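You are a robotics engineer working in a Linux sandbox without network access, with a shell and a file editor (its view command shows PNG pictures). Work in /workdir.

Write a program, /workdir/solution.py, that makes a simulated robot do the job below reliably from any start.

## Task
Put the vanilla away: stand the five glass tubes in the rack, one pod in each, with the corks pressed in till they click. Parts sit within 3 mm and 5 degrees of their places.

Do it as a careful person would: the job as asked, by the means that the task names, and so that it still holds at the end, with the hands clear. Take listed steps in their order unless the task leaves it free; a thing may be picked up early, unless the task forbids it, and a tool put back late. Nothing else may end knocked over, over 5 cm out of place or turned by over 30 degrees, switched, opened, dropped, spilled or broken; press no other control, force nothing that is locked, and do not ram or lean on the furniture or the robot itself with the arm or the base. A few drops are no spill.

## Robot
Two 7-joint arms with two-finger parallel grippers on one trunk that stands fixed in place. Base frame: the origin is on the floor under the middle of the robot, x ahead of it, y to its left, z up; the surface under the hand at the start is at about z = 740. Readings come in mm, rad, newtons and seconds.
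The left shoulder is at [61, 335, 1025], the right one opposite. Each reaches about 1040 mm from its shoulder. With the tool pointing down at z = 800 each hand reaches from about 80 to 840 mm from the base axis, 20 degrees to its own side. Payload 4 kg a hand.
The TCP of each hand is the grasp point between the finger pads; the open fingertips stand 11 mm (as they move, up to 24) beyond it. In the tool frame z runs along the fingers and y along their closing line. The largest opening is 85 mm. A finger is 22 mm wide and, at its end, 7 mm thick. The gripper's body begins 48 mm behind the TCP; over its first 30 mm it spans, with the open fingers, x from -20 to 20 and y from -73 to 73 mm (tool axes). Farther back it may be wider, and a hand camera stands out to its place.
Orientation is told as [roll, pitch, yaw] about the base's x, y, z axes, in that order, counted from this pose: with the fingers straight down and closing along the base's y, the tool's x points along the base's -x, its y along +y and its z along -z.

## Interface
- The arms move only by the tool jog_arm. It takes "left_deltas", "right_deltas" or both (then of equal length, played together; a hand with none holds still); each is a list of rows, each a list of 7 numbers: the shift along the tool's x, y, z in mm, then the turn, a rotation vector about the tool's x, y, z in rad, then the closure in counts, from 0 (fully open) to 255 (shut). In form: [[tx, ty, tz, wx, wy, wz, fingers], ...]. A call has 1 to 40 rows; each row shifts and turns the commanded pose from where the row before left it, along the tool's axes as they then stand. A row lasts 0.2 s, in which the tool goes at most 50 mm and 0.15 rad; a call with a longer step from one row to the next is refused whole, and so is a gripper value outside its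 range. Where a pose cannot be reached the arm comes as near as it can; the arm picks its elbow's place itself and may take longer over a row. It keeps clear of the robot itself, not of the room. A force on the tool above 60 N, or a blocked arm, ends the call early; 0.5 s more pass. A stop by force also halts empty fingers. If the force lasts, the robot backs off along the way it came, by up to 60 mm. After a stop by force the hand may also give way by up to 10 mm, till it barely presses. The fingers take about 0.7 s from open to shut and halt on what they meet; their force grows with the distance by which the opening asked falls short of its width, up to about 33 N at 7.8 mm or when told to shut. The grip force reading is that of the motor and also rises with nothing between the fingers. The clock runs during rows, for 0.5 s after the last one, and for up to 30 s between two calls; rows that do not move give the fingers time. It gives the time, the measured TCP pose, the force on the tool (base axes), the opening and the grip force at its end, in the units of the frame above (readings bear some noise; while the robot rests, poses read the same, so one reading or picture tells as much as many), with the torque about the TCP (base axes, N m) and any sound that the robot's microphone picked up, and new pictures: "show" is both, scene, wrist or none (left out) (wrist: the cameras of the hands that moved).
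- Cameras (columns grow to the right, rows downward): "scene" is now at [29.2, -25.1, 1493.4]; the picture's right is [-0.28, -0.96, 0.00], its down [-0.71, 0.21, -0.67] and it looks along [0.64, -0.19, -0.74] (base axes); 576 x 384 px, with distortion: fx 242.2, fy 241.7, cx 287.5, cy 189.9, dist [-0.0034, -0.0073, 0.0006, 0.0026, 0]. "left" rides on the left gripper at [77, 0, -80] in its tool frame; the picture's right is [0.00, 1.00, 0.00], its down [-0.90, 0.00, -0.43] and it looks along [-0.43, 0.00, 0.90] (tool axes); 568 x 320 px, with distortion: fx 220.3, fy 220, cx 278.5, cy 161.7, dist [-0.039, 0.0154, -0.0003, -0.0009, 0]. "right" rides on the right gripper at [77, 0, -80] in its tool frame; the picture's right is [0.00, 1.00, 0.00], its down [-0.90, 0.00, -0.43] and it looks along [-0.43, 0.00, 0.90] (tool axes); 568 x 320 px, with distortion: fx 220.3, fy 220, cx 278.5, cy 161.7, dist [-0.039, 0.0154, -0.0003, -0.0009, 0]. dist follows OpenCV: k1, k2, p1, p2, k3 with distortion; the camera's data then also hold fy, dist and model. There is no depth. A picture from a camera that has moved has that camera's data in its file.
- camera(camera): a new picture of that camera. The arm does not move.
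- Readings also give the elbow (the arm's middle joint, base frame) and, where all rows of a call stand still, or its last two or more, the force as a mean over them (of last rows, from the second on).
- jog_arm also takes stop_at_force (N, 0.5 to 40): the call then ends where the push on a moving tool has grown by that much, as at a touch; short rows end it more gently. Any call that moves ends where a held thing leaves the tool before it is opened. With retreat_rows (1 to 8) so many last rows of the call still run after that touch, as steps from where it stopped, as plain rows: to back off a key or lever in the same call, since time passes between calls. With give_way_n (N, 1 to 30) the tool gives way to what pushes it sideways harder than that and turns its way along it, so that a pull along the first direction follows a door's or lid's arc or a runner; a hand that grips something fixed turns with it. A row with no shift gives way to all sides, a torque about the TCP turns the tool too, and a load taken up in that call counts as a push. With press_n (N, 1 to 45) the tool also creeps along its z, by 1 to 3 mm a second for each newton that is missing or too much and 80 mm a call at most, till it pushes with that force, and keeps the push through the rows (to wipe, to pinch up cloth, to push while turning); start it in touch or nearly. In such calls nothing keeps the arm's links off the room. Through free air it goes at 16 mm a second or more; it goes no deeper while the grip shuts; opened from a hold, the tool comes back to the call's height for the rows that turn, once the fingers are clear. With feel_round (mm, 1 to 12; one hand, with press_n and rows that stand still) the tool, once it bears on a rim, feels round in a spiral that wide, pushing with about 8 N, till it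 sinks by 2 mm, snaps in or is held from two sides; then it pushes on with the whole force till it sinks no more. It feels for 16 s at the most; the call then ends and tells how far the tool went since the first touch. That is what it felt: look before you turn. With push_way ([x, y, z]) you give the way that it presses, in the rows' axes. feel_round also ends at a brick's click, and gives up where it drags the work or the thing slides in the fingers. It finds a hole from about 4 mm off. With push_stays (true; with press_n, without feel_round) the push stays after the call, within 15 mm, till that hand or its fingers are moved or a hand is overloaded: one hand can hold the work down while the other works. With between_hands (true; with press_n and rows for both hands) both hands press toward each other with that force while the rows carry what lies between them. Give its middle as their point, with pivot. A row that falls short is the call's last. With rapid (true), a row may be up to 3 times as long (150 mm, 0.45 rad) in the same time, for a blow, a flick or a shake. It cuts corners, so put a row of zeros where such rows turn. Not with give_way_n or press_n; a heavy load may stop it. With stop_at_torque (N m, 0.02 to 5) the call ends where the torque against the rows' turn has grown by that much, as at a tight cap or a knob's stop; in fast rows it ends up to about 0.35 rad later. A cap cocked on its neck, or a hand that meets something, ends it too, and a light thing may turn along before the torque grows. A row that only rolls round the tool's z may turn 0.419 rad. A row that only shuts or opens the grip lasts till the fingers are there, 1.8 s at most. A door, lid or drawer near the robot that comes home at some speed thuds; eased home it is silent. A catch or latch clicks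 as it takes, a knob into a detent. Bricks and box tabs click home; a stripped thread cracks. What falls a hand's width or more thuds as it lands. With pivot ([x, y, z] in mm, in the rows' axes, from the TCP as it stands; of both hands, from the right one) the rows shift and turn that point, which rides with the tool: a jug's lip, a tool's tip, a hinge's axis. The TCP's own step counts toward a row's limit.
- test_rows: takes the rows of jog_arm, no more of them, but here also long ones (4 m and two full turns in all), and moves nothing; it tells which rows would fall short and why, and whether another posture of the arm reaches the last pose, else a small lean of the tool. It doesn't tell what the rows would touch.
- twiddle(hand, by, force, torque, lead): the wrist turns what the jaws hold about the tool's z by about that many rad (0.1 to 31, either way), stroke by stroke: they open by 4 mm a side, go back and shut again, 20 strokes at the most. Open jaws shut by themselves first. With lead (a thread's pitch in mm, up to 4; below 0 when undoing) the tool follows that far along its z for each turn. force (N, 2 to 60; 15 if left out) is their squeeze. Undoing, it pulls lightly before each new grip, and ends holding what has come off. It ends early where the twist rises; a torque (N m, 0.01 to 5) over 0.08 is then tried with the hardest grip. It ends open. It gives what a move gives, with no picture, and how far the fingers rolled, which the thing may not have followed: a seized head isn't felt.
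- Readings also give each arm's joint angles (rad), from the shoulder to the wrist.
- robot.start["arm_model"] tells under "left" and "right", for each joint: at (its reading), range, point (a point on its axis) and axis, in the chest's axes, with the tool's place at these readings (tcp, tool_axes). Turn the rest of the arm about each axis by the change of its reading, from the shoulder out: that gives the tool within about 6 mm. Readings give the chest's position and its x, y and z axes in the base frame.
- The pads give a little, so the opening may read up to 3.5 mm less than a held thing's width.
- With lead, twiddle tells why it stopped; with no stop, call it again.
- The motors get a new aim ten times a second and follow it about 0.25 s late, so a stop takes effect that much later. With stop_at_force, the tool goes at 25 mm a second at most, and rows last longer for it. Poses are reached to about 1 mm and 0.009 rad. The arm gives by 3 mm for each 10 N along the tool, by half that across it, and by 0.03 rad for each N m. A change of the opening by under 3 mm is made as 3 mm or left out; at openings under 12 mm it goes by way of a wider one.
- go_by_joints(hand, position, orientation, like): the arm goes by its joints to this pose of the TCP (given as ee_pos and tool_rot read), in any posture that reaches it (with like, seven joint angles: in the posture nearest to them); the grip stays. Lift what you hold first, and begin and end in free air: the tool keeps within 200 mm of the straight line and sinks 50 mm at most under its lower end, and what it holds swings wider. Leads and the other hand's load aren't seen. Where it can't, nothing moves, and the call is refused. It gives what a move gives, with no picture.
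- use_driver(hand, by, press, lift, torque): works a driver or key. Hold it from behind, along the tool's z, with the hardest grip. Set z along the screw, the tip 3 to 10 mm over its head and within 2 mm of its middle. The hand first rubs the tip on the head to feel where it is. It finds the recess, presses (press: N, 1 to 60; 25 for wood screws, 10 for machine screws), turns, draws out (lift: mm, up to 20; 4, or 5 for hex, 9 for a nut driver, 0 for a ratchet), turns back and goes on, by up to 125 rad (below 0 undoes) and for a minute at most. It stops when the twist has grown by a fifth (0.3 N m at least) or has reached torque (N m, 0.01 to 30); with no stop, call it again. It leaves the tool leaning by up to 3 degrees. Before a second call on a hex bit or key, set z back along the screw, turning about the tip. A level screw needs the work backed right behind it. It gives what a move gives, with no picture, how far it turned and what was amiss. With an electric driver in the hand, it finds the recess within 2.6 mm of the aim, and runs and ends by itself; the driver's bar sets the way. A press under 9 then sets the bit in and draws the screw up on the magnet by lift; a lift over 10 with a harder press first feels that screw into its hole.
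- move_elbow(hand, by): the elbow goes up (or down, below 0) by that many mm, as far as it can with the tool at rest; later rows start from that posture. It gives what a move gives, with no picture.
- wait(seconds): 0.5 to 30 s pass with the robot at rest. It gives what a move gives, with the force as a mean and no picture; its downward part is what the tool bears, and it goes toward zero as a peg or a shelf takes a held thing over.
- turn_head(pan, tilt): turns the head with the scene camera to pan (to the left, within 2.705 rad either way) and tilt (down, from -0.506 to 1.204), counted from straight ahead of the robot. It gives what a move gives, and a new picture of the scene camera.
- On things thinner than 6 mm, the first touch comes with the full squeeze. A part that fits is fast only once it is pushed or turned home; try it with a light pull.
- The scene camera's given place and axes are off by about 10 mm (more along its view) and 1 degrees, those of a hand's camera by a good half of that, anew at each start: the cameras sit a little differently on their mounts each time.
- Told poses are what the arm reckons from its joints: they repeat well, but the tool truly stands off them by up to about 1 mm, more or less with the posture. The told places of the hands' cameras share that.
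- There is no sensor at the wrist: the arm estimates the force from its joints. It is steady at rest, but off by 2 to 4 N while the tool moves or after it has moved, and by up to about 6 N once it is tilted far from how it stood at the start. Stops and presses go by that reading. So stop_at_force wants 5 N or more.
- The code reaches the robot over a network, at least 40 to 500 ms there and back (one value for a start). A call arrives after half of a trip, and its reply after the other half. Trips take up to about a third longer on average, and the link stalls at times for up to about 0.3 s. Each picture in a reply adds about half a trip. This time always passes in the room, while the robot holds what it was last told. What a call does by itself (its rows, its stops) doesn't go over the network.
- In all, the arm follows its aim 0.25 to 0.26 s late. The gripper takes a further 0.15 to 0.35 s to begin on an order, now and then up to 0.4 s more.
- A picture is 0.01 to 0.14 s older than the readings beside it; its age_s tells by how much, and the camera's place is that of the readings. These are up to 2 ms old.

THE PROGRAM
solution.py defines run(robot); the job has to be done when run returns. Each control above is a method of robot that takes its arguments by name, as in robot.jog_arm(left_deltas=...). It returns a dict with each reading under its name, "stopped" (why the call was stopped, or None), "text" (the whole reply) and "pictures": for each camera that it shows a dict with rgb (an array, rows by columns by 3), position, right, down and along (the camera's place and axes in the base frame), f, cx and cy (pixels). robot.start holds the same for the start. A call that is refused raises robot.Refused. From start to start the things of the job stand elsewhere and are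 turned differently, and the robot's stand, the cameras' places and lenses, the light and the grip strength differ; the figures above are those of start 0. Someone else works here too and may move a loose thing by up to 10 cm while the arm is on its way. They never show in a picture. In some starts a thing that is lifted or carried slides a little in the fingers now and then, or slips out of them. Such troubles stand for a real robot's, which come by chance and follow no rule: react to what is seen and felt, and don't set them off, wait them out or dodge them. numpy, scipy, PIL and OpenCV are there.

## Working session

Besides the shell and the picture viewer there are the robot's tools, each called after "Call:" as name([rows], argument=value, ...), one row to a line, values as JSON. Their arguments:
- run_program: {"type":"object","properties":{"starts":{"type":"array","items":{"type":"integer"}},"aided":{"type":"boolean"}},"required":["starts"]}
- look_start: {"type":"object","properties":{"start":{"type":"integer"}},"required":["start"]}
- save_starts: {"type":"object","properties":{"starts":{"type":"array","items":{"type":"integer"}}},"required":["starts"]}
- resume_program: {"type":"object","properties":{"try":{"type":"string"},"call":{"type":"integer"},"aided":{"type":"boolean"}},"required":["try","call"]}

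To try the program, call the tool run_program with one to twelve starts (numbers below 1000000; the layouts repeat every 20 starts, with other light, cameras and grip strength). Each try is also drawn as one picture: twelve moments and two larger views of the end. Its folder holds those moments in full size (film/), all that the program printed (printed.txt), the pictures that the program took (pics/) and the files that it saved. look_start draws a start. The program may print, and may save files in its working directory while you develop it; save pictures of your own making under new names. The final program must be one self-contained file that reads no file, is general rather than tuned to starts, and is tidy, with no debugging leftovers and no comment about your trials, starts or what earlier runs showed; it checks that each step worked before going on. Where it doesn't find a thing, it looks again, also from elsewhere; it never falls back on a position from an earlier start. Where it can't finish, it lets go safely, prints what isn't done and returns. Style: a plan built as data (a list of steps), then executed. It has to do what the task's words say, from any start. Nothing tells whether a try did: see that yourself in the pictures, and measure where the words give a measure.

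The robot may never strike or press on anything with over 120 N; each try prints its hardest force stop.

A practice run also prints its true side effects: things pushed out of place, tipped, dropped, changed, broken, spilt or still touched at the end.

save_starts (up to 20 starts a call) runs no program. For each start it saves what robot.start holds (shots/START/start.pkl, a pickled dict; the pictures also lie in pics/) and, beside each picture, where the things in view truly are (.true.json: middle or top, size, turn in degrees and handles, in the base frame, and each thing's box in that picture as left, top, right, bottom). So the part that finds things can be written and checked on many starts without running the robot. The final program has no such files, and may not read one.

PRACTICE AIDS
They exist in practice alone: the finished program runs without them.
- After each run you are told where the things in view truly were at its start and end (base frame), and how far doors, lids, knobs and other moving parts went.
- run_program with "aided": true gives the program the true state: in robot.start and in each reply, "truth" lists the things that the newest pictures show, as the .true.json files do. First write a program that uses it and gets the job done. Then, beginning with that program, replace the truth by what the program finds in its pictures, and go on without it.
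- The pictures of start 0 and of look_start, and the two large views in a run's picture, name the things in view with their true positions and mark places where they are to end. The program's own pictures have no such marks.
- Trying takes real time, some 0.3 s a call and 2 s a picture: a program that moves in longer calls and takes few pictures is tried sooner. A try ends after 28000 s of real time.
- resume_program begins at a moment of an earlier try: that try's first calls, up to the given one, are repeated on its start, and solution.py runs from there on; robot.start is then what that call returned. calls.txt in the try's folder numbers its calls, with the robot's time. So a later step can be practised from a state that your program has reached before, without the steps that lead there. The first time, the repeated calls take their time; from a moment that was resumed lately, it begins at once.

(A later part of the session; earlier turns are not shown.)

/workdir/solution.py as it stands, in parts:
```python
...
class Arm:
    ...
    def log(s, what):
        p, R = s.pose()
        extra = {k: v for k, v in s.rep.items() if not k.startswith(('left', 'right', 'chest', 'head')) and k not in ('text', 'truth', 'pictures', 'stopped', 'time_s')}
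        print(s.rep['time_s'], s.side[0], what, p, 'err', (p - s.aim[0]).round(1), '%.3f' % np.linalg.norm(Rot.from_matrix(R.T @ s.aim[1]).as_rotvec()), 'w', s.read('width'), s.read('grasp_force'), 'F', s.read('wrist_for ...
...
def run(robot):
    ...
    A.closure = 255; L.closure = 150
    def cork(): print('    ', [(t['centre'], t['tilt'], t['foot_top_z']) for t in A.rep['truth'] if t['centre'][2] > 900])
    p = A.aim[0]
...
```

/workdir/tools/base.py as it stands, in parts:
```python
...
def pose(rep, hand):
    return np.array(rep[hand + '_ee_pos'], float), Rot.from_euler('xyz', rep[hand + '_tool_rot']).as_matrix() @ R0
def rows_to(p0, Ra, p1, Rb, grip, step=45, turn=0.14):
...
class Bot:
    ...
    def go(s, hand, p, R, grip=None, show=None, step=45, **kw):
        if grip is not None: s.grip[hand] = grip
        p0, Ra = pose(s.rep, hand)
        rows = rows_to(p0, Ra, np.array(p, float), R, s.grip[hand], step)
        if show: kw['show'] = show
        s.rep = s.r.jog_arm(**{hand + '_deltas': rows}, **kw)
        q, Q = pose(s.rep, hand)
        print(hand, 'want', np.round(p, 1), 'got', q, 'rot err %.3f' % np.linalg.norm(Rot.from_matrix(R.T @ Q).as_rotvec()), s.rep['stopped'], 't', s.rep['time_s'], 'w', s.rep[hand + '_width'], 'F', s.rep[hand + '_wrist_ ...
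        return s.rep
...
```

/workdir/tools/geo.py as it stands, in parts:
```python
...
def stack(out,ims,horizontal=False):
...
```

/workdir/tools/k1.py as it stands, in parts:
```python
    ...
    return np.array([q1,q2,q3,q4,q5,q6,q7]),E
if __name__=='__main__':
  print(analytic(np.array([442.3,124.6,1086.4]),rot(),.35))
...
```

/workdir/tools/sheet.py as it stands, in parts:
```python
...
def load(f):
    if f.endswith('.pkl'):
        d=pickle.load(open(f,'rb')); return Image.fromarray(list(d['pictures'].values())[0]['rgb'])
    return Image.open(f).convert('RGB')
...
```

View /workdir/out/a.png

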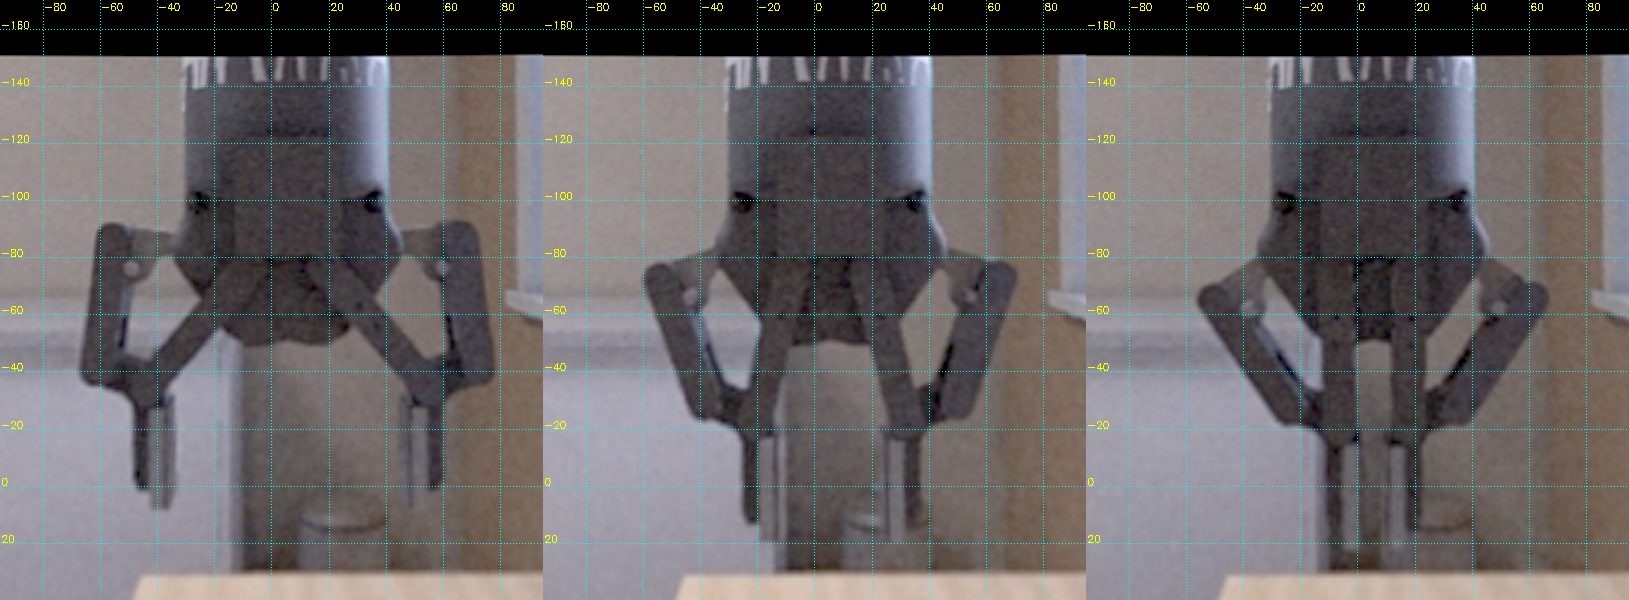

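```bash
cd /workdir; mkdir -p src; cat > src/a_geometry.py <<'E'
import math
import warnings
from dataclasses import dataclass, replace
from functools import lru_cache

import cv2
import numpy as np
from scipy.spatial.transform import Rotation

UP = np.array([0.0, 0.0, 1.0])
SIDES = ("left", "right")


class Setback(Exception):
    """A step did not work out; it may be tried again."""


# ---------------------------------------------------------------- geometry

def unit(v):
    v = np.asarray(v, float)
    return v / np.maximum(np.linalg.norm(v, axis=-1, keepdims=True), 1e-9)


def dist(a, b):
    return float(np.linalg.norm(np.subtract(a, b)))


def heading(deg):
    return np.array([math.cos(math.radians(deg)), math.sin(math.radians(deg)), 0.0])


def azimuth(v):
    return math.degrees(math.atan2(v[1], v[0]))


def angle(a, b):
    return math.degrees(math.acos(np.clip(unit(a) @ unit(b), -1, 1)))


def spin(vector):
    """The rotation matrix of a rotation vector."""
    return cv2.Rodrigues(np.asarray(vector, float))[0]


def spin_of(matrix):
    return Rotation.from_matrix(matrix).as_rotvec()


def turn(axis, deg):
    return spin(unit(axis) * math.radians(deg))


def at_height(p, z):
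    return np.array([p[0], p[1], z], float)


def tool_axes(az, tilt=0.0, roll=0.0):
    """Fingers leaning `tilt` from straight down toward `az`; at no roll the camera is on that side."""
    t, h = math.radians(tilt), heading(az)
    z, x = h * math.sin(t) - UP * math.cos(t), h * math.cos(t) + UP * math.sin(t)
    return np.column_stack([x, np.cross(z, x), z]) @ turn(UP, roll)
E
cat > src/b_things.py <<'E'


# ---------------------------------------------------------------- the things (mm)

TABLE = 740.0
HOLE_PITCH, RACK_TOP, RACK_FLOOR = 48.0, 88.0, 18.0
RACK_BOXES = (((0, 0, 9), (45, 135, 9)), ((0, 0, 83.5), (22, 135, 4.5)), ((0, 0, 21), (22, 135, 3)),
              ((0, 129, 48.5), (22, 6, 30.5)), ((0, -129, 48.5), (22, 6, 30.5)))
HALF_LENGTH = {"tube": 80.0, "pod": 67.0, "cork": 13.5}
RADIUS = {"tube": 11.7, "pod": 4.0, "cork": 13.5}
MOUTH = RACK_FLOOR + 2 * HALF_LENGTH["tube"]


@dataclass(eq=False)
class Part:
    """A tube, pod or cork; `axis` points to the end that belongs on top."""
    kind: str
    centre: np.ndarray
    axis: np.ndarray

    def along(self, s):
        return self.centre + np.multiply.outer(s, self.axis)

    @property
    def foot(self):
        return self.along(-HALF_LENGTH[self.kind])

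    def from_tool(self, p, R):
        return Part(self.kind, p + R @ self.centre, R @ self.axis)

    def to_tool(self, p, R):
        return Part(self.kind, R.T @ (self.centre - p), R.T @ self.axis)

    def gap(self, points):
        s = (points - self.centre) @ self.axis
        across = np.linalg.norm(points - self.along(s), axis=-1) - RADIUS[self.kind]
        return solid_gap(np.stack([across, np.abs(s) - HALF_LENGTH[self.kind]], -1))

    def cloud(self):
        half, r = HALF_LENGTH[self.kind], RADIUS[self.kind]
        ring = np.vstack([square_to(self.axis), -square_to(self.axis)]) * r
        return (self.along(np.linspace(-half, half, 9))[:, None] + ring).reshape(-1, 3)


@dataclass(eq=False)
class Rack:
    """`origin` is the middle of its foot, `normal` the azimuth that points away from its front."""
    origin: np.ndarray
    normal: float

    def axes(self):
        return turn(UP, self.normal)

    def hole(self, k, height=RACK_TOP):
        """A point on the axis of hole k, counted from the right."""
        return self.origin + self.axes() @ [0, (k - 2) * HOLE_PITCH, height]

    def tube(self, k):
        return Part("tube", self.hole(k, MOUTH - HALF_LENGTH["tube"]), UP)

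    def gap(self, points):
        local = (points - self.origin) @ self.axes()
        return np.minimum(solid_gap(np.abs(local - [0, 0, 9]) - [45, 135, 9]),
                          solid_gap(np.abs(local - [0, 0, 44]) - [22, 135, 44]))


@dataclass(eq=False)
class Limb:
    """A rod with round ends that stands for a piece of the other arm."""
    start: np.ndarray
    end: np.ndarray
    radius: float

    def gap(self, points):
        span = self.end - self.start
        s = np.clip((points - self.start) @ span / (span @ span), 0, 1)
        return np.linalg.norm(points - self.start - s[:, None] * span, axis=-1) - self.radius


def solid_gap(excess):
    return np.linalg.norm(np.maximum(excess, 0), axis=-1) + np.minimum(excess.max(axis=-1), 0)


def square_to(axis):
    """Two unit vectors square to the axis and to each other."""
    u = unit(np.cross(axis, UP if abs(axis[2]) < 0.9 else [1.0, 0, 0]))
    return np.array([u, np.cross(axis, u)])
E
cat > src/c_arm.py <<'E'


# ---------------------------------------------------------------- the arms

TOOL_AT_REST = np.diag([-1.0, 1.0, -1.0])
MIRROR = {"left": np.eye(3), "right": np.diag([1.0, -1.0, 1.0])}
OUTWARD = {"left": 1, "right": -1}
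SHOULDER = np.array([60.0, 330.0, 1025.0])
UPPER_ARM, FOREARM, HAND = 421.0, 314.0, 310.0
REACH = (275.0, 722.0)
JOINT_LIMITS = np.array([2.9, 2.1, 2.9, 2.45, 2.7, 1.92, 2.8])
FULL_OPENING, FINGERTIP, PINCH = 85.0, 23.5, 14.0


def arm_frames(side, q):
    """TCP, tool axes, elbow and wrist for these joint angles."""
    y = np.array([0.0, 1.0, 0.0])
    R = spin(-q[0] * UP) @ spin(q[1] * y) @ spin(q[2] * UP)
    elbow = SHOULDER + UPPER_ARM * R[:, 2]
    R = R @ spin(q[3] * y)
    wrist = elbow + FOREARM * R[:, 2]
    R = R @ spin(q[4] * UP) @ spin(q[5] * y) @ spin((q[6] + math.pi) * UP)
    M = MIRROR[side]
    return M @ (wrist + HAND * R[:, 2]), M @ R @ M, M @ elbow, M @ wrist


def posture(side, p, R):
    """Comfortable joint angles for a pose, with the elbow up and out; None if there are none."""
    def twist(a, b, about):
        return math.atan2(np.cross(a, b) @ about, a @ b)

    M = MIRROR[side]
    p, R = M @ p, M @ R @ M
    z = R[:, 2]
    wrist = p - z * HAND
    span, line = dist(wrist, SHOULDER), unit(wrist - SHOULDER)
    if not REACH[0] <= span <= REACH[1] + 1:
        return None
    along = (UPPER_ARM ** 2 - FOREARM ** 2 + span ** 2) / (2 * span)
    up = unit(UP - line * line[2]) * math.sqrt(UPPER_ARM ** 2 - along ** 2)
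    for swivel in (30, 45, 15, 60):
        elbow = SHOULDER + line * along + turn(line, -swivel) @ up
        upper, fore = unit(elbow - SHOULDER), unit(wrist - elbow)
        hinge2, hinge4 = unit(np.cross(UP, upper)), unit(np.cross(upper, fore))
        options = []
        for bend in (1, -1):
            hinge6 = bend * unit(np.cross(fore, z))
            q = np.array([-math.atan2(upper[1], upper[0]), math.acos(upper[2]), twist(hinge2, hinge4, upper),
                          math.acos(upper @ fore), twist(hinge4, hinge6, fore),
                          bend * math.radians(angle(fore, z)), twist(hinge6, -R[:, 1], z)])
            if np.all(np.abs(q) < JOINT_LIMITS):
                options.append(q)
        if options:
            return min(options, key=lambda q: 2 * q[4] ** 2 + q[6] ** 2)
    return None


def within_reach(side, p, R):
    """The place p, drawn level toward the shoulder as far as the arm's length asks."""
    offset = p - R[:, 2] * HAND - MIRROR[side] @ SHOULDER
    level = np.linalg.norm(offset[:2])
    limit = math.sqrt(max(REACH[1] ** 2 - offset[2] ** 2, 0))
    return p - at_height(offset, 0) * max(0.0, 1 - limit / level)


def shift_joints(side, q, p):
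    """Joint angles like q that put the TCP at p; only shoulder and elbow change."""
    q, free = q.copy(), [0, 1, 3]
    for _ in range(15):
        here = arm_frames(side, q)[0]
        if dist(here, p) < 1:
            break
        J = np.column_stack([arm_frames(side, q + 1e-3 * np.eye(7)[i])[0] - here for i in free]) * 1e3
        q[free] += np.clip(np.linalg.solve(J.T @ J + 100 * np.eye(3), J.T @ (p - here)), -0.2, 0.2)
    return q


def straight(start, end, step):
    """Poses along a straight move, without the first."""
    (p0, R0), (p1, R1) = start, end
    w = spin_of(R0.T @ R1)
    n = max(1, math.ceil(max(dist(p0, p1) / step, np.linalg.norm(w) / 0.13)))
    return [(p0 + (p1 - p0) * i / n, R0 @ spin(w * i / n)) for i in range(1, n + 1)]


@lru_cache(maxsize=None)
def hand_cloud(opening):
    """Points on the surface of a hand with its camera, in the tool frame."""
    def block(x, y, z, pitch=11.0):
        grids = [np.linspace(a, b, 1 + math.ceil(abs(b - a) / pitch)) for a, b in (x, y, z)]
        points = np.stack(np.meshgrid(*grids), -1).reshape(-1, 3)
        return points[((points == points.min(0)) | (points == points.max(0))).any(1)]

    w = opening / 2
    link = np.linspace([0, w + 31, -25], [0, 62 + w / 6, -72], 6)
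    finger = np.vstack([block((-11, 11), (w, w + 7), (12, FINGERTIP)), block((-11, 11), (w, w + 11), (-15, 12)),
                        block((-14, 14), (w, w + 31), (-35, -20), 14), link + [8, 0, 0], link - [8, 0, 0]])
    wrist = [heading(a) * (38 if z > -140 else 46) + UP * z for a in range(0, 360, 24) for z in range(-310, -90, 21)]
    return np.vstack([finger, finger * [1, -1, 1], block((-20, 20), (-42, 42), (-100, -48), 16), wrist,
                      block((62, 100), (-18, 18), (-122, -86), 14), block((45, 87), (-48, 48), (-178, -148), 16),
                      block((-57, -35), (-20, 20), (-127, -86), 14)])


def clearance(poses, cloud, obstacles):
    points = np.vstack([p + cloud @ R.T for p, R in poses])
    return min((float(thing.gap(points).min()) for thing in obstacles), default=math.inf)


class Arm:
    """One arm. It keeps track of the commanded pose, which the rows of jog_arm build on."""

    def __init__(self, robot, side):
        self.robot, self.side, self.reply = robot, side, robot.start
        self.aim, self.opening, self.held = self.pose(), FULL_OPENING, None

    def read(self, name):
        return np.array(self.reply[f"{self.side}_{name}"], float)

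    def pose(self):
        return self.read("ee_pos"), Rotation.from_euler("xyz", self.read("tool_rot")).as_matrix() @ TOOL_AT_REST

    def miss(self):
        (p, R), (p_aim, R_aim) = self.pose(), self.aim
        return dist(p, p_aim), float(np.linalg.norm(spin_of(R.T @ R_aim)))

    def cloud(self):
        if self.held is None:
            return hand_cloud(round(self.opening))
        return np.vstack([hand_cloud(round(2 * RADIUS[self.held.kind])), self.held.cloud()])

    def limbs(self):
        p, R = self.pose()
        wrist = p - R[:, 2] * HAND
        spread = R[:, 1] * max(28.0, float(self.read("width")) / 2)
        limbs = [Limb(self.read("elbow"), wrist, 52), Limb(wrist, p - R[:, 2] * 110, 48),
                 Limb(p + R @ [-35, 0, -105], p + R @ [78, 0, -105], 30),
                 Limb(p + R @ [65, -28, -163], p + R @ [65, 28, -163], 28),
                 Limb(p - R[:, 2] * 60 + spread, p - R[:, 2] * 60 - spread, 40),
                 Limb(p - R[:, 2] * 60, p + R[:, 2] * 5, 24)]
        return limbs + ([self.held.from_tool(p, R)] if self.held else [])

    def follow(self, poses, **options):
        """Go through the poses, a row each. Tells why the move stopped early, if it did."""
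        closure = round(255 * (1 - self.opening / FULL_OPENING))
        for first in range(0, len(poses), 40):
            rows, (p0, R0) = [], self.aim
            for p1, R1 in poses[first:first + 40]:
                rows.append([*(R0.T @ (p1 - p0)).tolist(), *spin_of(R0.T @ R1).tolist(), closure])
                p0, R0 = p1, R1
            self.reply = self.robot.jog_arm(**{f"{self.side}_deltas": rows}, **options)
            stopped = self.reply["stopped"]
            if stopped and "row's line" in stopped:
                way = unit(p0 - self.aim[0])
                self.aim = (self.aim[0] + way * (way @ (self.pose()[0] - self.aim[0])), R0)
            else:
                self.aim = self.pose() if stopped else (p0, R0)
            if stopped:
                return stopped
        return None

    def slide(self, p, R=None, step=40.0, **options):
        return self.follow(straight(self.aim, (p, self.aim[1] if R is None else R), step), **options)

    def grip(self, opening):
        self.opening = opening
        self.follow([self.aim])
        return float(self.read("width"))

    def by_joints(self, p, R, q):
        with warnings.catch_warnings():
            warnings.simplefilter("ignore")
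            angles = Rotation.from_matrix(R @ TOOL_AT_REST).as_euler("xyz")
        self.reply = self.robot.go_by_joints(hand=self.side, position=p.tolist(), orientation=angles.tolist(),
                                             like=q.tolist())
        self.aim = self.pose() if self.reply["stopped"] else (p, R)
        return self.reply["stopped"]

    def sweep(self, p, R, height):
        """A way to the pose that rises to `height`, crosses while the wrist's joints turn evenly, and sinks."""
        (p0, R0), side = self.aim, self.side
        start = (within_reach(side, at_height(p0, max(p0[2], height)), R0), R0)
        end = (within_reach(side, at_height(p, max(p[2], height)), R), R)
        q0, q1 = shift_joints(side, self.read("joint angles"), start[0]), posture(side, *end)
        if q1 is None:
            return None
        if np.linalg.norm(spin_of(R0.T @ R)) < 0.7 and np.abs(q1 - q0)[4:].max() < 1.5:
            cross = straight(start, end, 45.0)
        else:
            w0, w1 = (spin_of(arm_frames(side, q)[1].T @ axes) for q, axes in ((q0, R0), (q1, R)))
            cross = [start]
            for t in np.linspace(0, 1, 9)[1:]:
                place = start[0] + (end[0] - start[0]) * t
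                axes = arm_frames(side, shift_joints(side, q0 + (q1 - q0) * t, place))[1]
                cross.append((place, axes @ spin(w0 + (w1 - w0) * t)))
            cross = evenly(cross)
        rise = straight(self.aim, start, 45.0) if dist(p0, start[0]) > 1 else []
        sink = straight(end, (p, R), 40.0) if dist(p, end[0]) > 1 else []
        return rise, cross, sink


def evenly(corners):
    """Rows of even length through a list of poses, without the first."""
    legs = list(zip(corners, corners[1:]))
    cost = np.cumsum([0] + [max(dist(a[0], b[0]) / 45, np.linalg.norm(spin_of(a[1].T @ b[1])) / 0.13, 1e-6)
                            for a, b in legs])
    poses = []
    for s in np.linspace(0, cost[-1], math.ceil(cost[-1]) + 1)[1:]:
        i = min(int(np.searchsorted(cost, s)), len(legs)) - 1
        ((p0, R0), (p1, R1)), t = legs[i], (s - cost[i]) / (cost[i + 1] - cost[i])
        poses.append((p0 + (p1 - p0) * t, R0 @ spin(spin_of(R0.T @ R1) * t)))
    return poses
E
cat > src/x_aided.py <<'E'

import pickle
KIND = {'glass tube': 'tube', 'whole vanilla pod': 'pod', 'cork stopper': 'cork', 'tube rack': 'rack'}
class Spy:
    def __init__(s, robot):
        s.r, s.start, s.Refused = robot, robot.start, robot.Refused; s.n = 0; s.truth = robot.start.get('truth'); s.last = dict(robot.start); s.tag = ''; s.shots = []; s.rel = {}
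    def __getattr__(s, name):
        def call(**kw):
            rep = getattr(s.r, name)(**kw); s.n += 1
            s.last.update({k: v for k, v in rep.items() if k != 'pictures'})
            side = kw.get('hand') or kw.get('camera') or ('left' if 'left_deltas' in kw else 'right')
            if name == 'camera':
                pic = dict(rep['pictures'][side]); pic['png'] = cv2.imencode('.png', pic.pop('rgb'))[1]
                pickle.dump(dict(pic=pic, cam=side, tag=s.tag, truth=rep.get('truth'), readings={k: v for k, v in s.last.items() if k not in ('text', 'truth', 'arm_model')}), open(f'v{s.n:04d}_{s.tag}_{side}.pkl', 'wb'))
            elif name != 'test_rows':
                print(s.n, rep['time_s'], name[:3], side[0], s.tag, len(kw.get(side + '_deltas', [])), rep[side + '_ee_pos'], 'w', rep[side + '_width'], 'F', rep[side + '_wrist_force'], np.round(rep[side + '_joint angles'], 2).tolist(), (rep['stopped'] or '')[:110], {k: v for k, v in rep.items() if k == 'heard' or 'short' in k or 'reach' in k} or '')
            T = rep.get('truth')
            if T and s.truth and len(T) == len(s.truth):
                for i, (a, b) in enumerate(zip(s.truth, T)):
                    held = None
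                    for h in SIDES:
                        p = np.array(s.last[h + '_ee_pos']); R = Rotation.from_euler('xyz', s.last[h + '_tool_rot']).as_matrix() @ TOOL_AT_REST
                        loc = R.T @ (b['centre'] - p)
                        if s.last[h + '_grasp_force'] > 5 and s.last[h + '_width'] > 2 and np.linalg.norm(loc) < 70 and abs(loc[1]) < 8 and b['name'] != 'tube rack' and abs(s.last[h + '_width'] - b['size'][0]) < 3: held = (loc, angle(R[:, 0], UP))
                    if held:
                        if i not in s.rel or dist(s.rel[i], held[0]) > 1.6 or abs(b['tilt'] - a['tilt']) > 1: print('      HELD' if i not in s.rel or dist(s.rel[i], held[0]) <= 1.6 else '      SLID', i, KIND[b['name']], held[0].round(1), 'tilt', b['tilt'], 'tool x from up %.1f' % held[1]); s.rel[i] = held[0]
                    else:
                        s.rel.pop(i, None)
                        if dist(a['centre'], b['centre']) > 1.8 or abs(a['tilt'] - b['tilt']) > 1: print('      MOVED', i, KIND[b['name']], a['centre'], a['yaw'], a['tilt'], '->', b['centre'], b['yaw'], b['tilt'])
            if T and len(T) == 16: s.truth = T
            return rep
        return call

class Job:
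    def __init__(s, robot):
        s.robot = robot; s.arms = {h: Arm(robot, h) for h in SIDES}; s.skip = set(); s.refresh()
    def refresh(s):
        s.parts = []
        for i, t in enumerate(s.robot.truth):
            k = KIND[t['name']]; c = np.array(t['centre'])
            if k == 'rack': s.rack = Rack(at_height(c, TABLE), t['yaw'] + 90); continue
            a = math.radians(t['tilt']); c[2] = np.mean(t['foot_top_z'])
            P = Part(k, c, heading(t['yaw'] + 90) * math.sin(a) + UP * math.cos(a)); P.i = i; s.parts.append(P)
    def loose(s, kind):
        s.refresh(); return [P for P in s.parts if P.kind == kind and P.centre[2] < 790 and P.i not in s.skip]
    def obstacles(s, arm, but=None):
        other = s.arms['left' if arm.side == 'right' else 'right']
        return [s.rack] + [P for P in s.parts if but is None or P.i != but.i] + other.limbs()
    def shot(s, cam, tag):
        s.robot.tag = tag; s.robot.camera(camera=cam)
    def travel(s, arm, p, R, but=None):
        s.refresh(); obs = s.obstacles(arm, but); cloud = arm.cloud()
        for h in np.arange(min(p[2], arm.aim[0][2]), 1130, 20):
            way = arm.sweep(p, R, h)
            if way and clearance(way[1], cloud, obs) > 18 and min((a + cloud @ B.T)[:, 2].min() for a, B in way[1]) > 795: break
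        else: raise Setback('no way')
        r = arm.follow(way[0] + way[1] + way[2])
        if r: raise Setback(r)
        q = posture(arm.side, p, R)
        print('     planned', q.round(2).tolist(), 'miss', np.round(arm.miss(), 3), 'h', h)
        if arm.miss()[0] > 5 or arm.miss()[1] > .04: arm.by_joints(p, R, q)
        if abs(arm.read('joint angles')[2] + .7) > .75: arm.by_joints(p, R, q)
    def watch(s, side, hole, tag):
        arm = s.arms[side]; o = OUTWARD[side]
        R = tool_axes(s.rack.normal - o * 50, 40, o * 90)
        cam = hole - heading(s.rack.normal - o * 45) * 185 + UP * 190
        s.robot.tag = 'watch'; arm.opening = 10; s.travel(arm, cam - R @ [77, 0, -80], R)
    def park(s, side):
        s.robot.tag = 'park'; s.travel(s.arms[side], np.array([470, OUTWARD[side] * 420, 1000.0]), tool_axes(0, 15))
    def pick(s, arm, kind, choose):
        for _ in range(4):
            P = choose(); s.robot.tag = 'look_' + kind
            view = tool_axes(0, 15); v = within_reach(arm.side, at_height(P.centre, 880) + [0, 0, 0], view)
            g = s.grasp(arm, P)
            if g is None: s.skip.add(P.i); raise Setback('no grasp')
            p, R, w = g; arm.opening = w
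            s.travel(arm, within_reach(arm.side, p + UP * 70, R), R); s.shot(arm.side, 'pre_' + kind)
            Q = [Q for Q in s.loose(kind) if Q.i == P.i][0]
            if dist(Q.centre, P.centre) < 2: break
        r = arm.slide(p, step=25)
        if r: raise Setback(r)
        s.shot(arm.side, 'at_' + kind)
        s.robot.tag = 'grip'
        if arm.grip(0) < 3: raise Setback('empty')
        arm.held = P.to_tool(*arm.pose()); return P
    def grasp(s, arm, P):
        obs = s.obstacles(arm, P); az = azimuth(P.axis); opts = []
        if P.kind == 'cork':
            if P.axis[2] < .9: return None
            for tilt in (12, 0):
                for a in (0, 30, -30, 60, -60, 90, -90):
                    R = tool_axes(a, tilt); opts.append((P.along(6) - R[:, 2] * PINCH, R, 38))
        else:
            for roll in (0, 8, -8, 14, -14):
                R = turn(P.axis, roll) @ tool_axes(az, 0); opts.append((P.along(25 if P.kind == 'tube' else 27) - R[:, 2] * PINCH, R, 35 if P.kind == 'tube' else 22))
        for need in (6, 3):
            for p, R, w in opts:
                if posture(arm.side, p, R) is not None and clearance([(p, R), (p + UP * 20, R), (p + UP * 45, R)], hand_cloud(w), obs) > need: return p, R, w
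    def over(s, arm, foot, azs):
        for az in azs:
            H = arm.held; tilt = 90 - math.degrees(math.atan2(-H.axis[2], H.axis[0]))
            R = tool_axes(az, tilt); p = foot - R @ H.foot
            if posture(arm.side, p, R) is not None and posture(arm.side, p - UP * (20 if H.kind == 'cork' else 80), R) is not None: return p, R
        raise Setback('no place')
    def item(s, kind, k):
        side = 'left' if kind == 'tube' else 'right'; o = OUTWARD[side]; arm = s.arms[side]; eye = 'right' if kind == 'tube' else 'left'
        if not s.loose(kind): return
        P = s.pick(arm, kind, lambda: min(s.loose(kind), key=lambda P: o * P.centre[1]))
        s.robot.tag = 'lift'
        r = arm.slide(within_reach(side, arm.aim[0] + UP * 45, arm.aim[1]))
        if r: raise Setback(r)
        s.shot(side, 'lifted_' + kind)
        level = RACK_TOP if kind == 'tube' else MOUTH
        azs = [s.rack.normal - o * a for a in ((45, 55, 65, 75) if kind != 'cork' else (40, 55, 20))]
        s.watch(eye, s.rack.hole(k, level if kind != 'cork' else level - 50), kind)
        s.robot.tag = 'carry'; s.travel(arm, *s.over(arm, s.rack.hole(k, level + 22), azs), but=P)
        s.shot(side, 'held_' + kind); s.shot(eye, 'seen_' + kind)
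        s.refresh(); Q = [Q for Q in s.parts if Q.i == P.i][0]
        s.robot.tag = 'insert'
        p, R = arm.aim; off = at_height(s.rack.hole(k) - Q.centre, 0) if Q.axis[2] > .9995 else np.zeros(3)
        if np.linalg.norm(off) < 1.5: off *= 0
        r = arm.slide(p + off - UP * 14)
        if r: raise Setback(r)
        p = arm.aim[0]
        if kind == 'tube': arm.slide(p - UP * 82, step=10, stop_at_force=7)
        if kind == 'pod': arm.slide(at_height(p, 935), step=10, stop_at_force=7)
        if kind == 'cork':
            arm.slide(p - UP * 23, step=4, stop_at_force=7)
            for _ in range(7):
                arm.slide(arm.aim[0] - UP * (8 if _ == 0 else 3), step=3)
                if 'snap' in arm.reply.get('heard', ''): break
            arm.aim = (arm.aim[0], R); arm.slide(at_height(arm.aim[0], arm.pose()[0][2] + 1))
        s.robot.tag = 'release'; arm.held = None; arm.grip({'tube': 32, 'pod': 18, 'cork': 35}[kind])
        arm.slide(arm.aim[0] + (UP * 45 if kind == 'cork' else -R[:, 2] * 40 + UP * 10))
        s.shot(side, 'placed_' + kind)
        if k in (1, 3): s.shot(eye, 'after_' + kind)

def run(robot):
    np.set_printoptions(suppress=True)
    robot = Spy(robot); J = Job(robot); L, Rr = J.arms['left'], J.arms['right']
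    for side in SIDES:
        robot.tag = 'start'; A = J.arms[side]
        J.travel(A, np.array([520, OUTWARD[side] * 290, 1020.0]), tool_axes(0, 20)); J.shot(side, 'survey')
    J.shot('scene', 'survey')
    for side in SIDES:
        A = J.arms[side]; o = OUTWARD[side]; c = J.rack.hole(2)
        for az, tilt, roll, d in ((-o * 20, 15, 0, 230), (-o * 40, 20, o * 80, 230), (-o * 30, 20, -o * 70, 230), (-o * 50, 60, 0, 210)):
            R = tool_axes(az, tilt, roll); look = R @ unit([-.3, 0, .95]); robot.tag = 'calib'
            p = c - look * d - R @ [77, 0, -80]
            if posture(side, p, R) is None: print('   no posture', az, tilt, roll); continue
            try: J.travel(A, p, R); J.shot(side, 'calib')
            except Setback as e: print('SETBACK', e)
        J.park(side)
    for kind, order in (('tube', range(5)), ('pod', range(4, -1, -1)), ('cork', range(5))):
        for k in order:
            for attempt in range(2):
                try: J.item(kind, k); break
                except Setback as e:
                    print('SETBACK', kind, k, e)
                    for cam in ('scene', 'left', 'right'): J.shot(cam, 'trouble')
                    A = L if kind == 'tube' else Rr
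                    if A.read('width') > 3 and A.held is not None: print('holding; quit'); return
                    A.held = None; A.grip(30); A.slide(A.aim[0] + UP * 30)
        J.park('left'); J.park('right')
        for cam in ('scene', 'right'): J.shot(cam, 'done_' + kind)
    print([(KIND[t['name']], t['centre'], t['tilt']) for t in robot.truth])
E
cat src/a_geometry.py src/b_things.py src/c_arm.py src/x_aided.py > solution.py
cat > tools/fake.py <<'E'
# kinematic stand-in for dry runs of the motion code (no physics)
import sys, json, pickle, numpy as np, os
sys.path.insert(0,'/workdir/tools'); import kin
from scipy.spatial.transform import Rotation as Rot
R0=np.diag([-1.,1,-1])
class Refused(Exception): pass
class Fake:
    Refused=Refused
    def __init__(s,n):
        s.start=pickle.load(open(f'/workdir/shots/{n}/start.pkl','rb'))
        s.T=json.load(open(f'/workdir/shots/{n}/pics/000_scene.true.json'))['things']; s.start['truth']=json.loads(json.dumps(s.T))
        s.q={h:np.array(s.start[h+'_joint angles']) for h in ('left','right')}; s.cmd={h:list(kin.fk(h,s.q[h])[:2]) for h in s.q}; s.w={h:85. for h in s.q}; s.t=0; s.held={}
        for h in s.q: s.cmd[h]=[np.array(s.start[h+'_ee_pos']),Rot.from_euler('xyz',s.start[h+'_tool_rot']).as_matrix()@R0]
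    def rep(s):
        r={'stopped':None,'time_s':round(s.t,1),'text':'','pictures':{}}
        for h in s.q:
            P,R,pts,_=kin.fk(h,s.q[h])
            r.update({h+'_ee_pos':P.round(1).tolist(),h+'_tool_rot':Rot.from_matrix(R@R0).as_euler('xyz').tolist(),h+'_width':s.w[h],h+'_grasp_force':0,h+'_wrist_force':[0,0,0],h+'_joint angles':s.q[h].tolist(),h+'_elbow':pts[3].tolist()})
            if h in s.held:
                t,c,a=s.held[h]; c=P+R@c; a=R@a; t['centre']=c.round(1).tolist(); t['tilt']=round(np.degrees(np.arccos(min(1,a[2])))); t['foot_top_z']=[c[2],c[2]]; t['yaw']=np.degrees(np.arctan2(a[1],a[0]))-90
        r['truth']=json.loads(json.dumps(s.T)); return r
    def camera(s,camera): r=s.rep(); r['pictures']={camera:s.start['pictures'][camera]}; return r
    def jog_arm(s,**kw):
        h='left' if 'left_deltas' in kw else 'right'; rows=kw[h+'_deltas']; assert 1<=len(rows)<=40
        for r in rows:
            assert np.linalg.norm(r[:3])<=50 and np.linalg.norm(r[3:6])<=.15,r
            p,R=s.cmd[h]; s.cmd[h]=[p+R@r[:3],R@Rot.from_rotvec(r[3:6]).as_matrix()]
            s.q[h]=kin.ik(h,*s.cmd[h],s.q[h],it=15)[0]; s.t+=.2
        s.t+=.6; w=85*(1-rows[-1][6]/255); p,R=s.cmd[h]
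        if w==0 and h not in s.held:
            t=min(s.T,key=lambda t:np.linalg.norm(t['centre']-p)); a=np.radians([t['tilt'],t['yaw']+90])
            s.held[h]=(t,R.T@(t['centre']-p),R.T@[np.sin(a[0])*np.cos(a[1]),np.sin(a[0])*np.sin(a[1]),np.cos(a[0])]); s.w[h]=t['size'][0]
        if w>0:
            if h in s.held:
                t=s.held.pop(h)[0]; z={'g':838,'w':829,'c':920}[t['name'][0]]; t['centre'][2]=z; t['foot_top_z']=[z,z]
            s.w[h]=w
        r=s.rep()
        if h in s.held and s.held[h][0]['name'][0]=='c' and 850<s.held[h][0]['centre'][2]<915: r['heard']='snap'
        return r
    def go_by_joints(s,hand,position,orientation,like):
        s.cmd[hand]=[np.array(position),Rot.from_euler('xyz',orientation).as_matrix()@R0]; s.q[hand]=kin.ik(hand,*s.cmd[hand],like)[0]; s.t+=3; return s.rep()
if __name__=='__main__':
    import runpy,warnings; warnings.simplefilter('ignore')
    os.makedirs('/tmp/fk',exist_ok=True); os.chdir('/tmp/fk')
    runpy.run_path('/workdir/solution.py')['run'](Fake(int(sys.argv[1])))
E
time python3 tools/fake.py 1 > out/f.txt; head -50 out/f.txt | cut -c1-170; grep -E 'SETB|go_|no post' out/f.txt | cut -c1-170; tail -3 out/f.txt | cut -c1-200
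```

```text
1 5.6 jog l start 25 [520.0, 290.0, 1020.0] w 85.0 F [0, 0, 0] [-0.05, 0.17, -0.19, 1.82, 0.1, 0.8, -0.19]  
     planned [-0.87, 0.41, -1.35, 1.83, 0.66, 0.97, -0.71] miss [0. 0.] h 1020.0
3 11.2 jog r start 25 [520.0, -290.0, 1020.0] w 85.0 F [0, 0, 0] [-0.35, 0.21, -0.55, 1.81, 0.23, 0.82, -0.3]  
     planned [-0.87, 0.41, -1.35, 1.83, 0.66, 0.97, -0.71] miss [0. 0.] h 1020.0
6 13.0 jog l calib 6 [526.1, 39.9, 960.6] w 85.0 F [0, 0, 0] [0.39, 0.49, -0.31, 1.56, 0.29, 0.88, -0.45]  
     planned [0.04, 0.61, -0.9, 1.57, 0.69, 1.01, -0.77] miss [0.03 0.  ] h 960.5734585005208
8 16.4 jog l calib 14 [534.4, 62.3, 958.5] w 85.0 F [0, 0, 0] [-0.07, 0.56, -0.82, 1.67, 0.53, 0.77, 1.16]  
     planned [-0.15, 0.58, -0.96, 1.69, 0.63, 0.81, 1.08] miss [0.051 0.   ] h 958.4620719517383
10 21.4 jog l calib 22 [519.9, 43.8, 958.0] w 85.0 F [0, 0, 0] [0.53, 0.41, -0.04, 1.7, 0.05, 0.68, -1.3]  
     planned [-0.07, 0.57, -0.97, 1.71, 0.74, 0.85, -1.88] miss [0.053 0.   ] h 958.0163639976756
   no posture -50 60 0
12 23.8 jog l park 9 [470.0, 420.0, 1000.0] w 85.0 F [0, 0, 0] [-0.31, 0.15, -0.04, 1.89, -0.08, 0.85, 0.31]  
     planned [-1.3, 0.41, -1.39, 1.89, 0.51, 0.95, -0.28] miss [0. 0.] h 958.0163639976756
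13 25.8 jog r calib 7 [526.1, 10.1, 960.6] w 85.0 F [0, 0, 0] [0.32, 0.61, -0.59, 1.44, 0.52, 0.99, -0.69]  
     planned [0.19, 0.65, -0.84, 1.46, 0.7, 1.06, -0.82] miss [0.03 0.  ] h 960.5734585005208
15 29.2 jog r calib 14 [534.4, -12.3, 958.5] w 85.0 F [0, 0, 0] [-0.05, 0.71, -1.06, 1.58, 0.82, 0.93, 0.89]  
     planned [0.01, 0.61, -0.9, 1.6, 0.65, 0.85, 1.0] miss [0.051 0.   ] h 958.4620719517383
17 34.2 jog r calib 22 [519.9, 6.2, 958.0] w 85.0 F [0, 0, 0] [0.44, 0.49, -0.32, 1.6, 0.31, 0.75, -1.59]  
     planned [0.1, 0.61, -0.9, 1.61, 0.76, 0.9, -1.94] miss [0.053 0.   ] h 958.0163639976756
   no posture 50 60 0
19 36.8 jog r park 10 [470.0, -420.0, 1000.0] w 85.0 F [0, 0, 0] [-0.66, 0.18, -0.46, 1.88, 0.03, 0.85, 0.21]  
     planned [-1.3, 0.41, -1.39, 1.89, 0.51, 0.95, -0.28] miss [0. 0.] h 958.0163639976756
20 38.8 jog l look_tube 7 [577.1, 215.5, 850.1] w 35.0 F [0, 0, 0] [-0.02, 0.72, -0.16, 1.52, -0.17, 0.9, 0.05]  
     planned [-0.34, 0.82, -0.73, 1.53, 0.34, 0.93, -0.37] miss [0.02 0.  ] h 850.084140167864
22 40.0 jog l pre_tube 3 [577.1, 215.5, 780.1] w 35.0 F [0, 0, 0] [-0.03, 0.83, -0.17, 1.57, -0.18, 0.74, 0.08]  
24 40.8 jog l grip 1 [577.1, 215.5, 780.1] w 24.0 F [0, 0, 0] [-0.03, 0.83, -0.17, 1.57, -0.18, 0.74, 0.08]  
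25 41.8 jog l lift 2 [577.1, 215.5, 825.1] w 24.0 F [0, 0, 0] [-0.03, 0.76, -0.16, 1.54, -0.18, 0.84, 0.06]  
      MOVED 9 tube [552.0, 213.0, 766.0] -91.99996488846958 90 -> [552.0, 213.0, 811.0] -91.9999641022982 90
27 46.4 jog r watch 20 [557.4, -214.9, 956.7] w 10.000000000000002 F [0, 0, 0] [-0.89, 0.75, -1.22, 1.91, 0.32, 0.47, 2.27]  
     planned [-0.81, 0.58, -0.98, 1.93, -0.22, 0.46, 2.75] miss [0.031 0.   ] h 956.7164445504818
28 50.8 jog l carry 19 [567.6, -61.7, 955.0] w 24.0 F [0, 0, 0] [0.35, 1.02, -0.4, 2.21, 0.09, -1.59, 0.34]  
      MOVED 9 tube [552.0, 213.0, 811.0] -91.9999641022982 90 -> [579.1, -70.5, 930.0] 59.01150018021207 0
     planned [0.22, 1.07, -0.59, 2.23, 0.11, -1.58, 0.52] miss [0.056 0.   ] h 965.084140167864
31 51.6 jog l insert 1 [567.6, -61.7, 941.0] w 24.0 F [0, 0, 0] [0.35, 1.06, -0.39, 2.2, 0.1, -1.62, 0.35]  
      MOVED 9 tube [579.1, -70.5, 930.0] 59.01150018021207 0 -> [579.1, -70.5, 916.0] 59.07933503374957 0
32 54.0 jog l insert 9 [567.6, -61.7, 859.0] w 24.0 F [0, 0, 0] [0.38, 1.28, -0.33, 2.11, 0.18, -1.75, 0.35]  
      MOVED 9 tube [579.1, -70.5, 916.0] 59.07933503374957 0 -> [579.1, -70.5, 834.0] 58.69915771126304 0
33 54.8 jog l release 1 [567.6, -61.7, 859.0] w 32.0 F [0, 0, 0] [0.38, 1.28, -0.33, 2.11, 0.18, -1.75, 0.35]  
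      MOVED 9 tube [579.1, -70.5, 834.0] 58.69915771126304 0 -> [579.1, -70.5, 838] 58.69915771126304 0
34 55.8 jog l release 2 [536.1, -37.0, 869.0] w 32.0 F [0, 0, 0] [0.38, 1.28, -0.32, 2.24, 0.19, -1.88, 0.37]  
36 59.6 jog l look_tube 16 [579.0, 268.1, 850.5] w 35.0 F [0, 0, 0] [-0.19, 0.77, -0.52, 1.5, 0.43, 0.99, -0.42]  
     planned [-0.29, 0.81, -0.73, 1.51, 0.59, 1.05, -0.55] miss [0.031 0.   ] h 890.5
38 60.8 jog l pre_tube 3 [579.0, 268.1, 780.5] w 35.0 F [0, 0, 0] [-0.16, 0.87, -0.47, 1.55, 0.49, 0.84, -0.46]  
40 61.6 jog l grip 1 [579.0, 268.1, 780.5] w 24.0 F [0, 0, 0] [-0.16, 0.87, -0.47, 1.55, 0.49, 0.84, -0.46]  
41 62.6 jog l lift 2 [579.0, 268.1, 825.5] w 24.0 F [0, 0, 0] [-0.18, 0.8, -0.51, 1.52, 0.45, 0.94, -0.43]  
      MOVED 7 tube [554.0, 269.0, 766.0] -92.00003611854376 90 -> [554.0, 269.0, 811.0] -92.00001686919742 90
43 63.6 jog r watch 2 [551.5, -167.2, 956.7] w 10.000000000000002 F [0, 0, 0] [-0.77, 0.7, -1.16, 1.93, 0.31, 0.39, 2.19]  
     planned [-0.71, 0.57, -1.01, 1.96, -0.14, 0.37, 2.58] miss [0.053 0.   ] h 956.7164445504818
44 68.0 jog l carry 19 [561.8, -14.0, 955.0] w 24.0 F [0, 0, 0] [0.19, 1.04, -0.45, 2.31, 0.21, -1.65, 0.41]  
      MOVED 7 tube [554.0, 269.0, 811.0] -92.00001686919742 90 -> [573.2, -23.0, 930.0] 61.680154691328966 0
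   no posture -50 60 0
   no posture 50 60 0
114 147.2 go_ l watch 0 [499.6, 255.4, 1046.7] w 10.000000000000002 F [0, 0, 0] [-1.35, 0.41, -1.49, 2.01, -0.06, 0.54, 2.35]  
275 323.2 go_ l watch 0 [499.6, 255.4, 996.7] w 10.000000000000002 F [0, 0, 0] [-1.21, 0.46, -1.33, 2.11, -0.07, 0.38, 2.41]  
287 341.6 jog r park 14 [470.0, -420.0, 1000.0] w 35.0 F [0, 0, 0] [-1.27, 0.51, -1.44, 1.87, 0.63, 1.0, -0.38]  
     planned [-1.3, 0.41, -1.39, 1.89, 0.51, 0.95, -0.28] miss [0. 0.] h 994.2
[('rack', [567.0, 25.0, 784.0], 0), ('tube', [555.6, 119.9, 838], 0), ('pod', [555.6, 120.7, 829], 0), ('tube', [561.5, 72.3, 838], 0), ('pod', [561.4, 73.1, 829], 0), ('tube', [567.4, 24.7, 838], 0),
real	0m9.305s
user	0m8.828s
sys	0m0.462s
```

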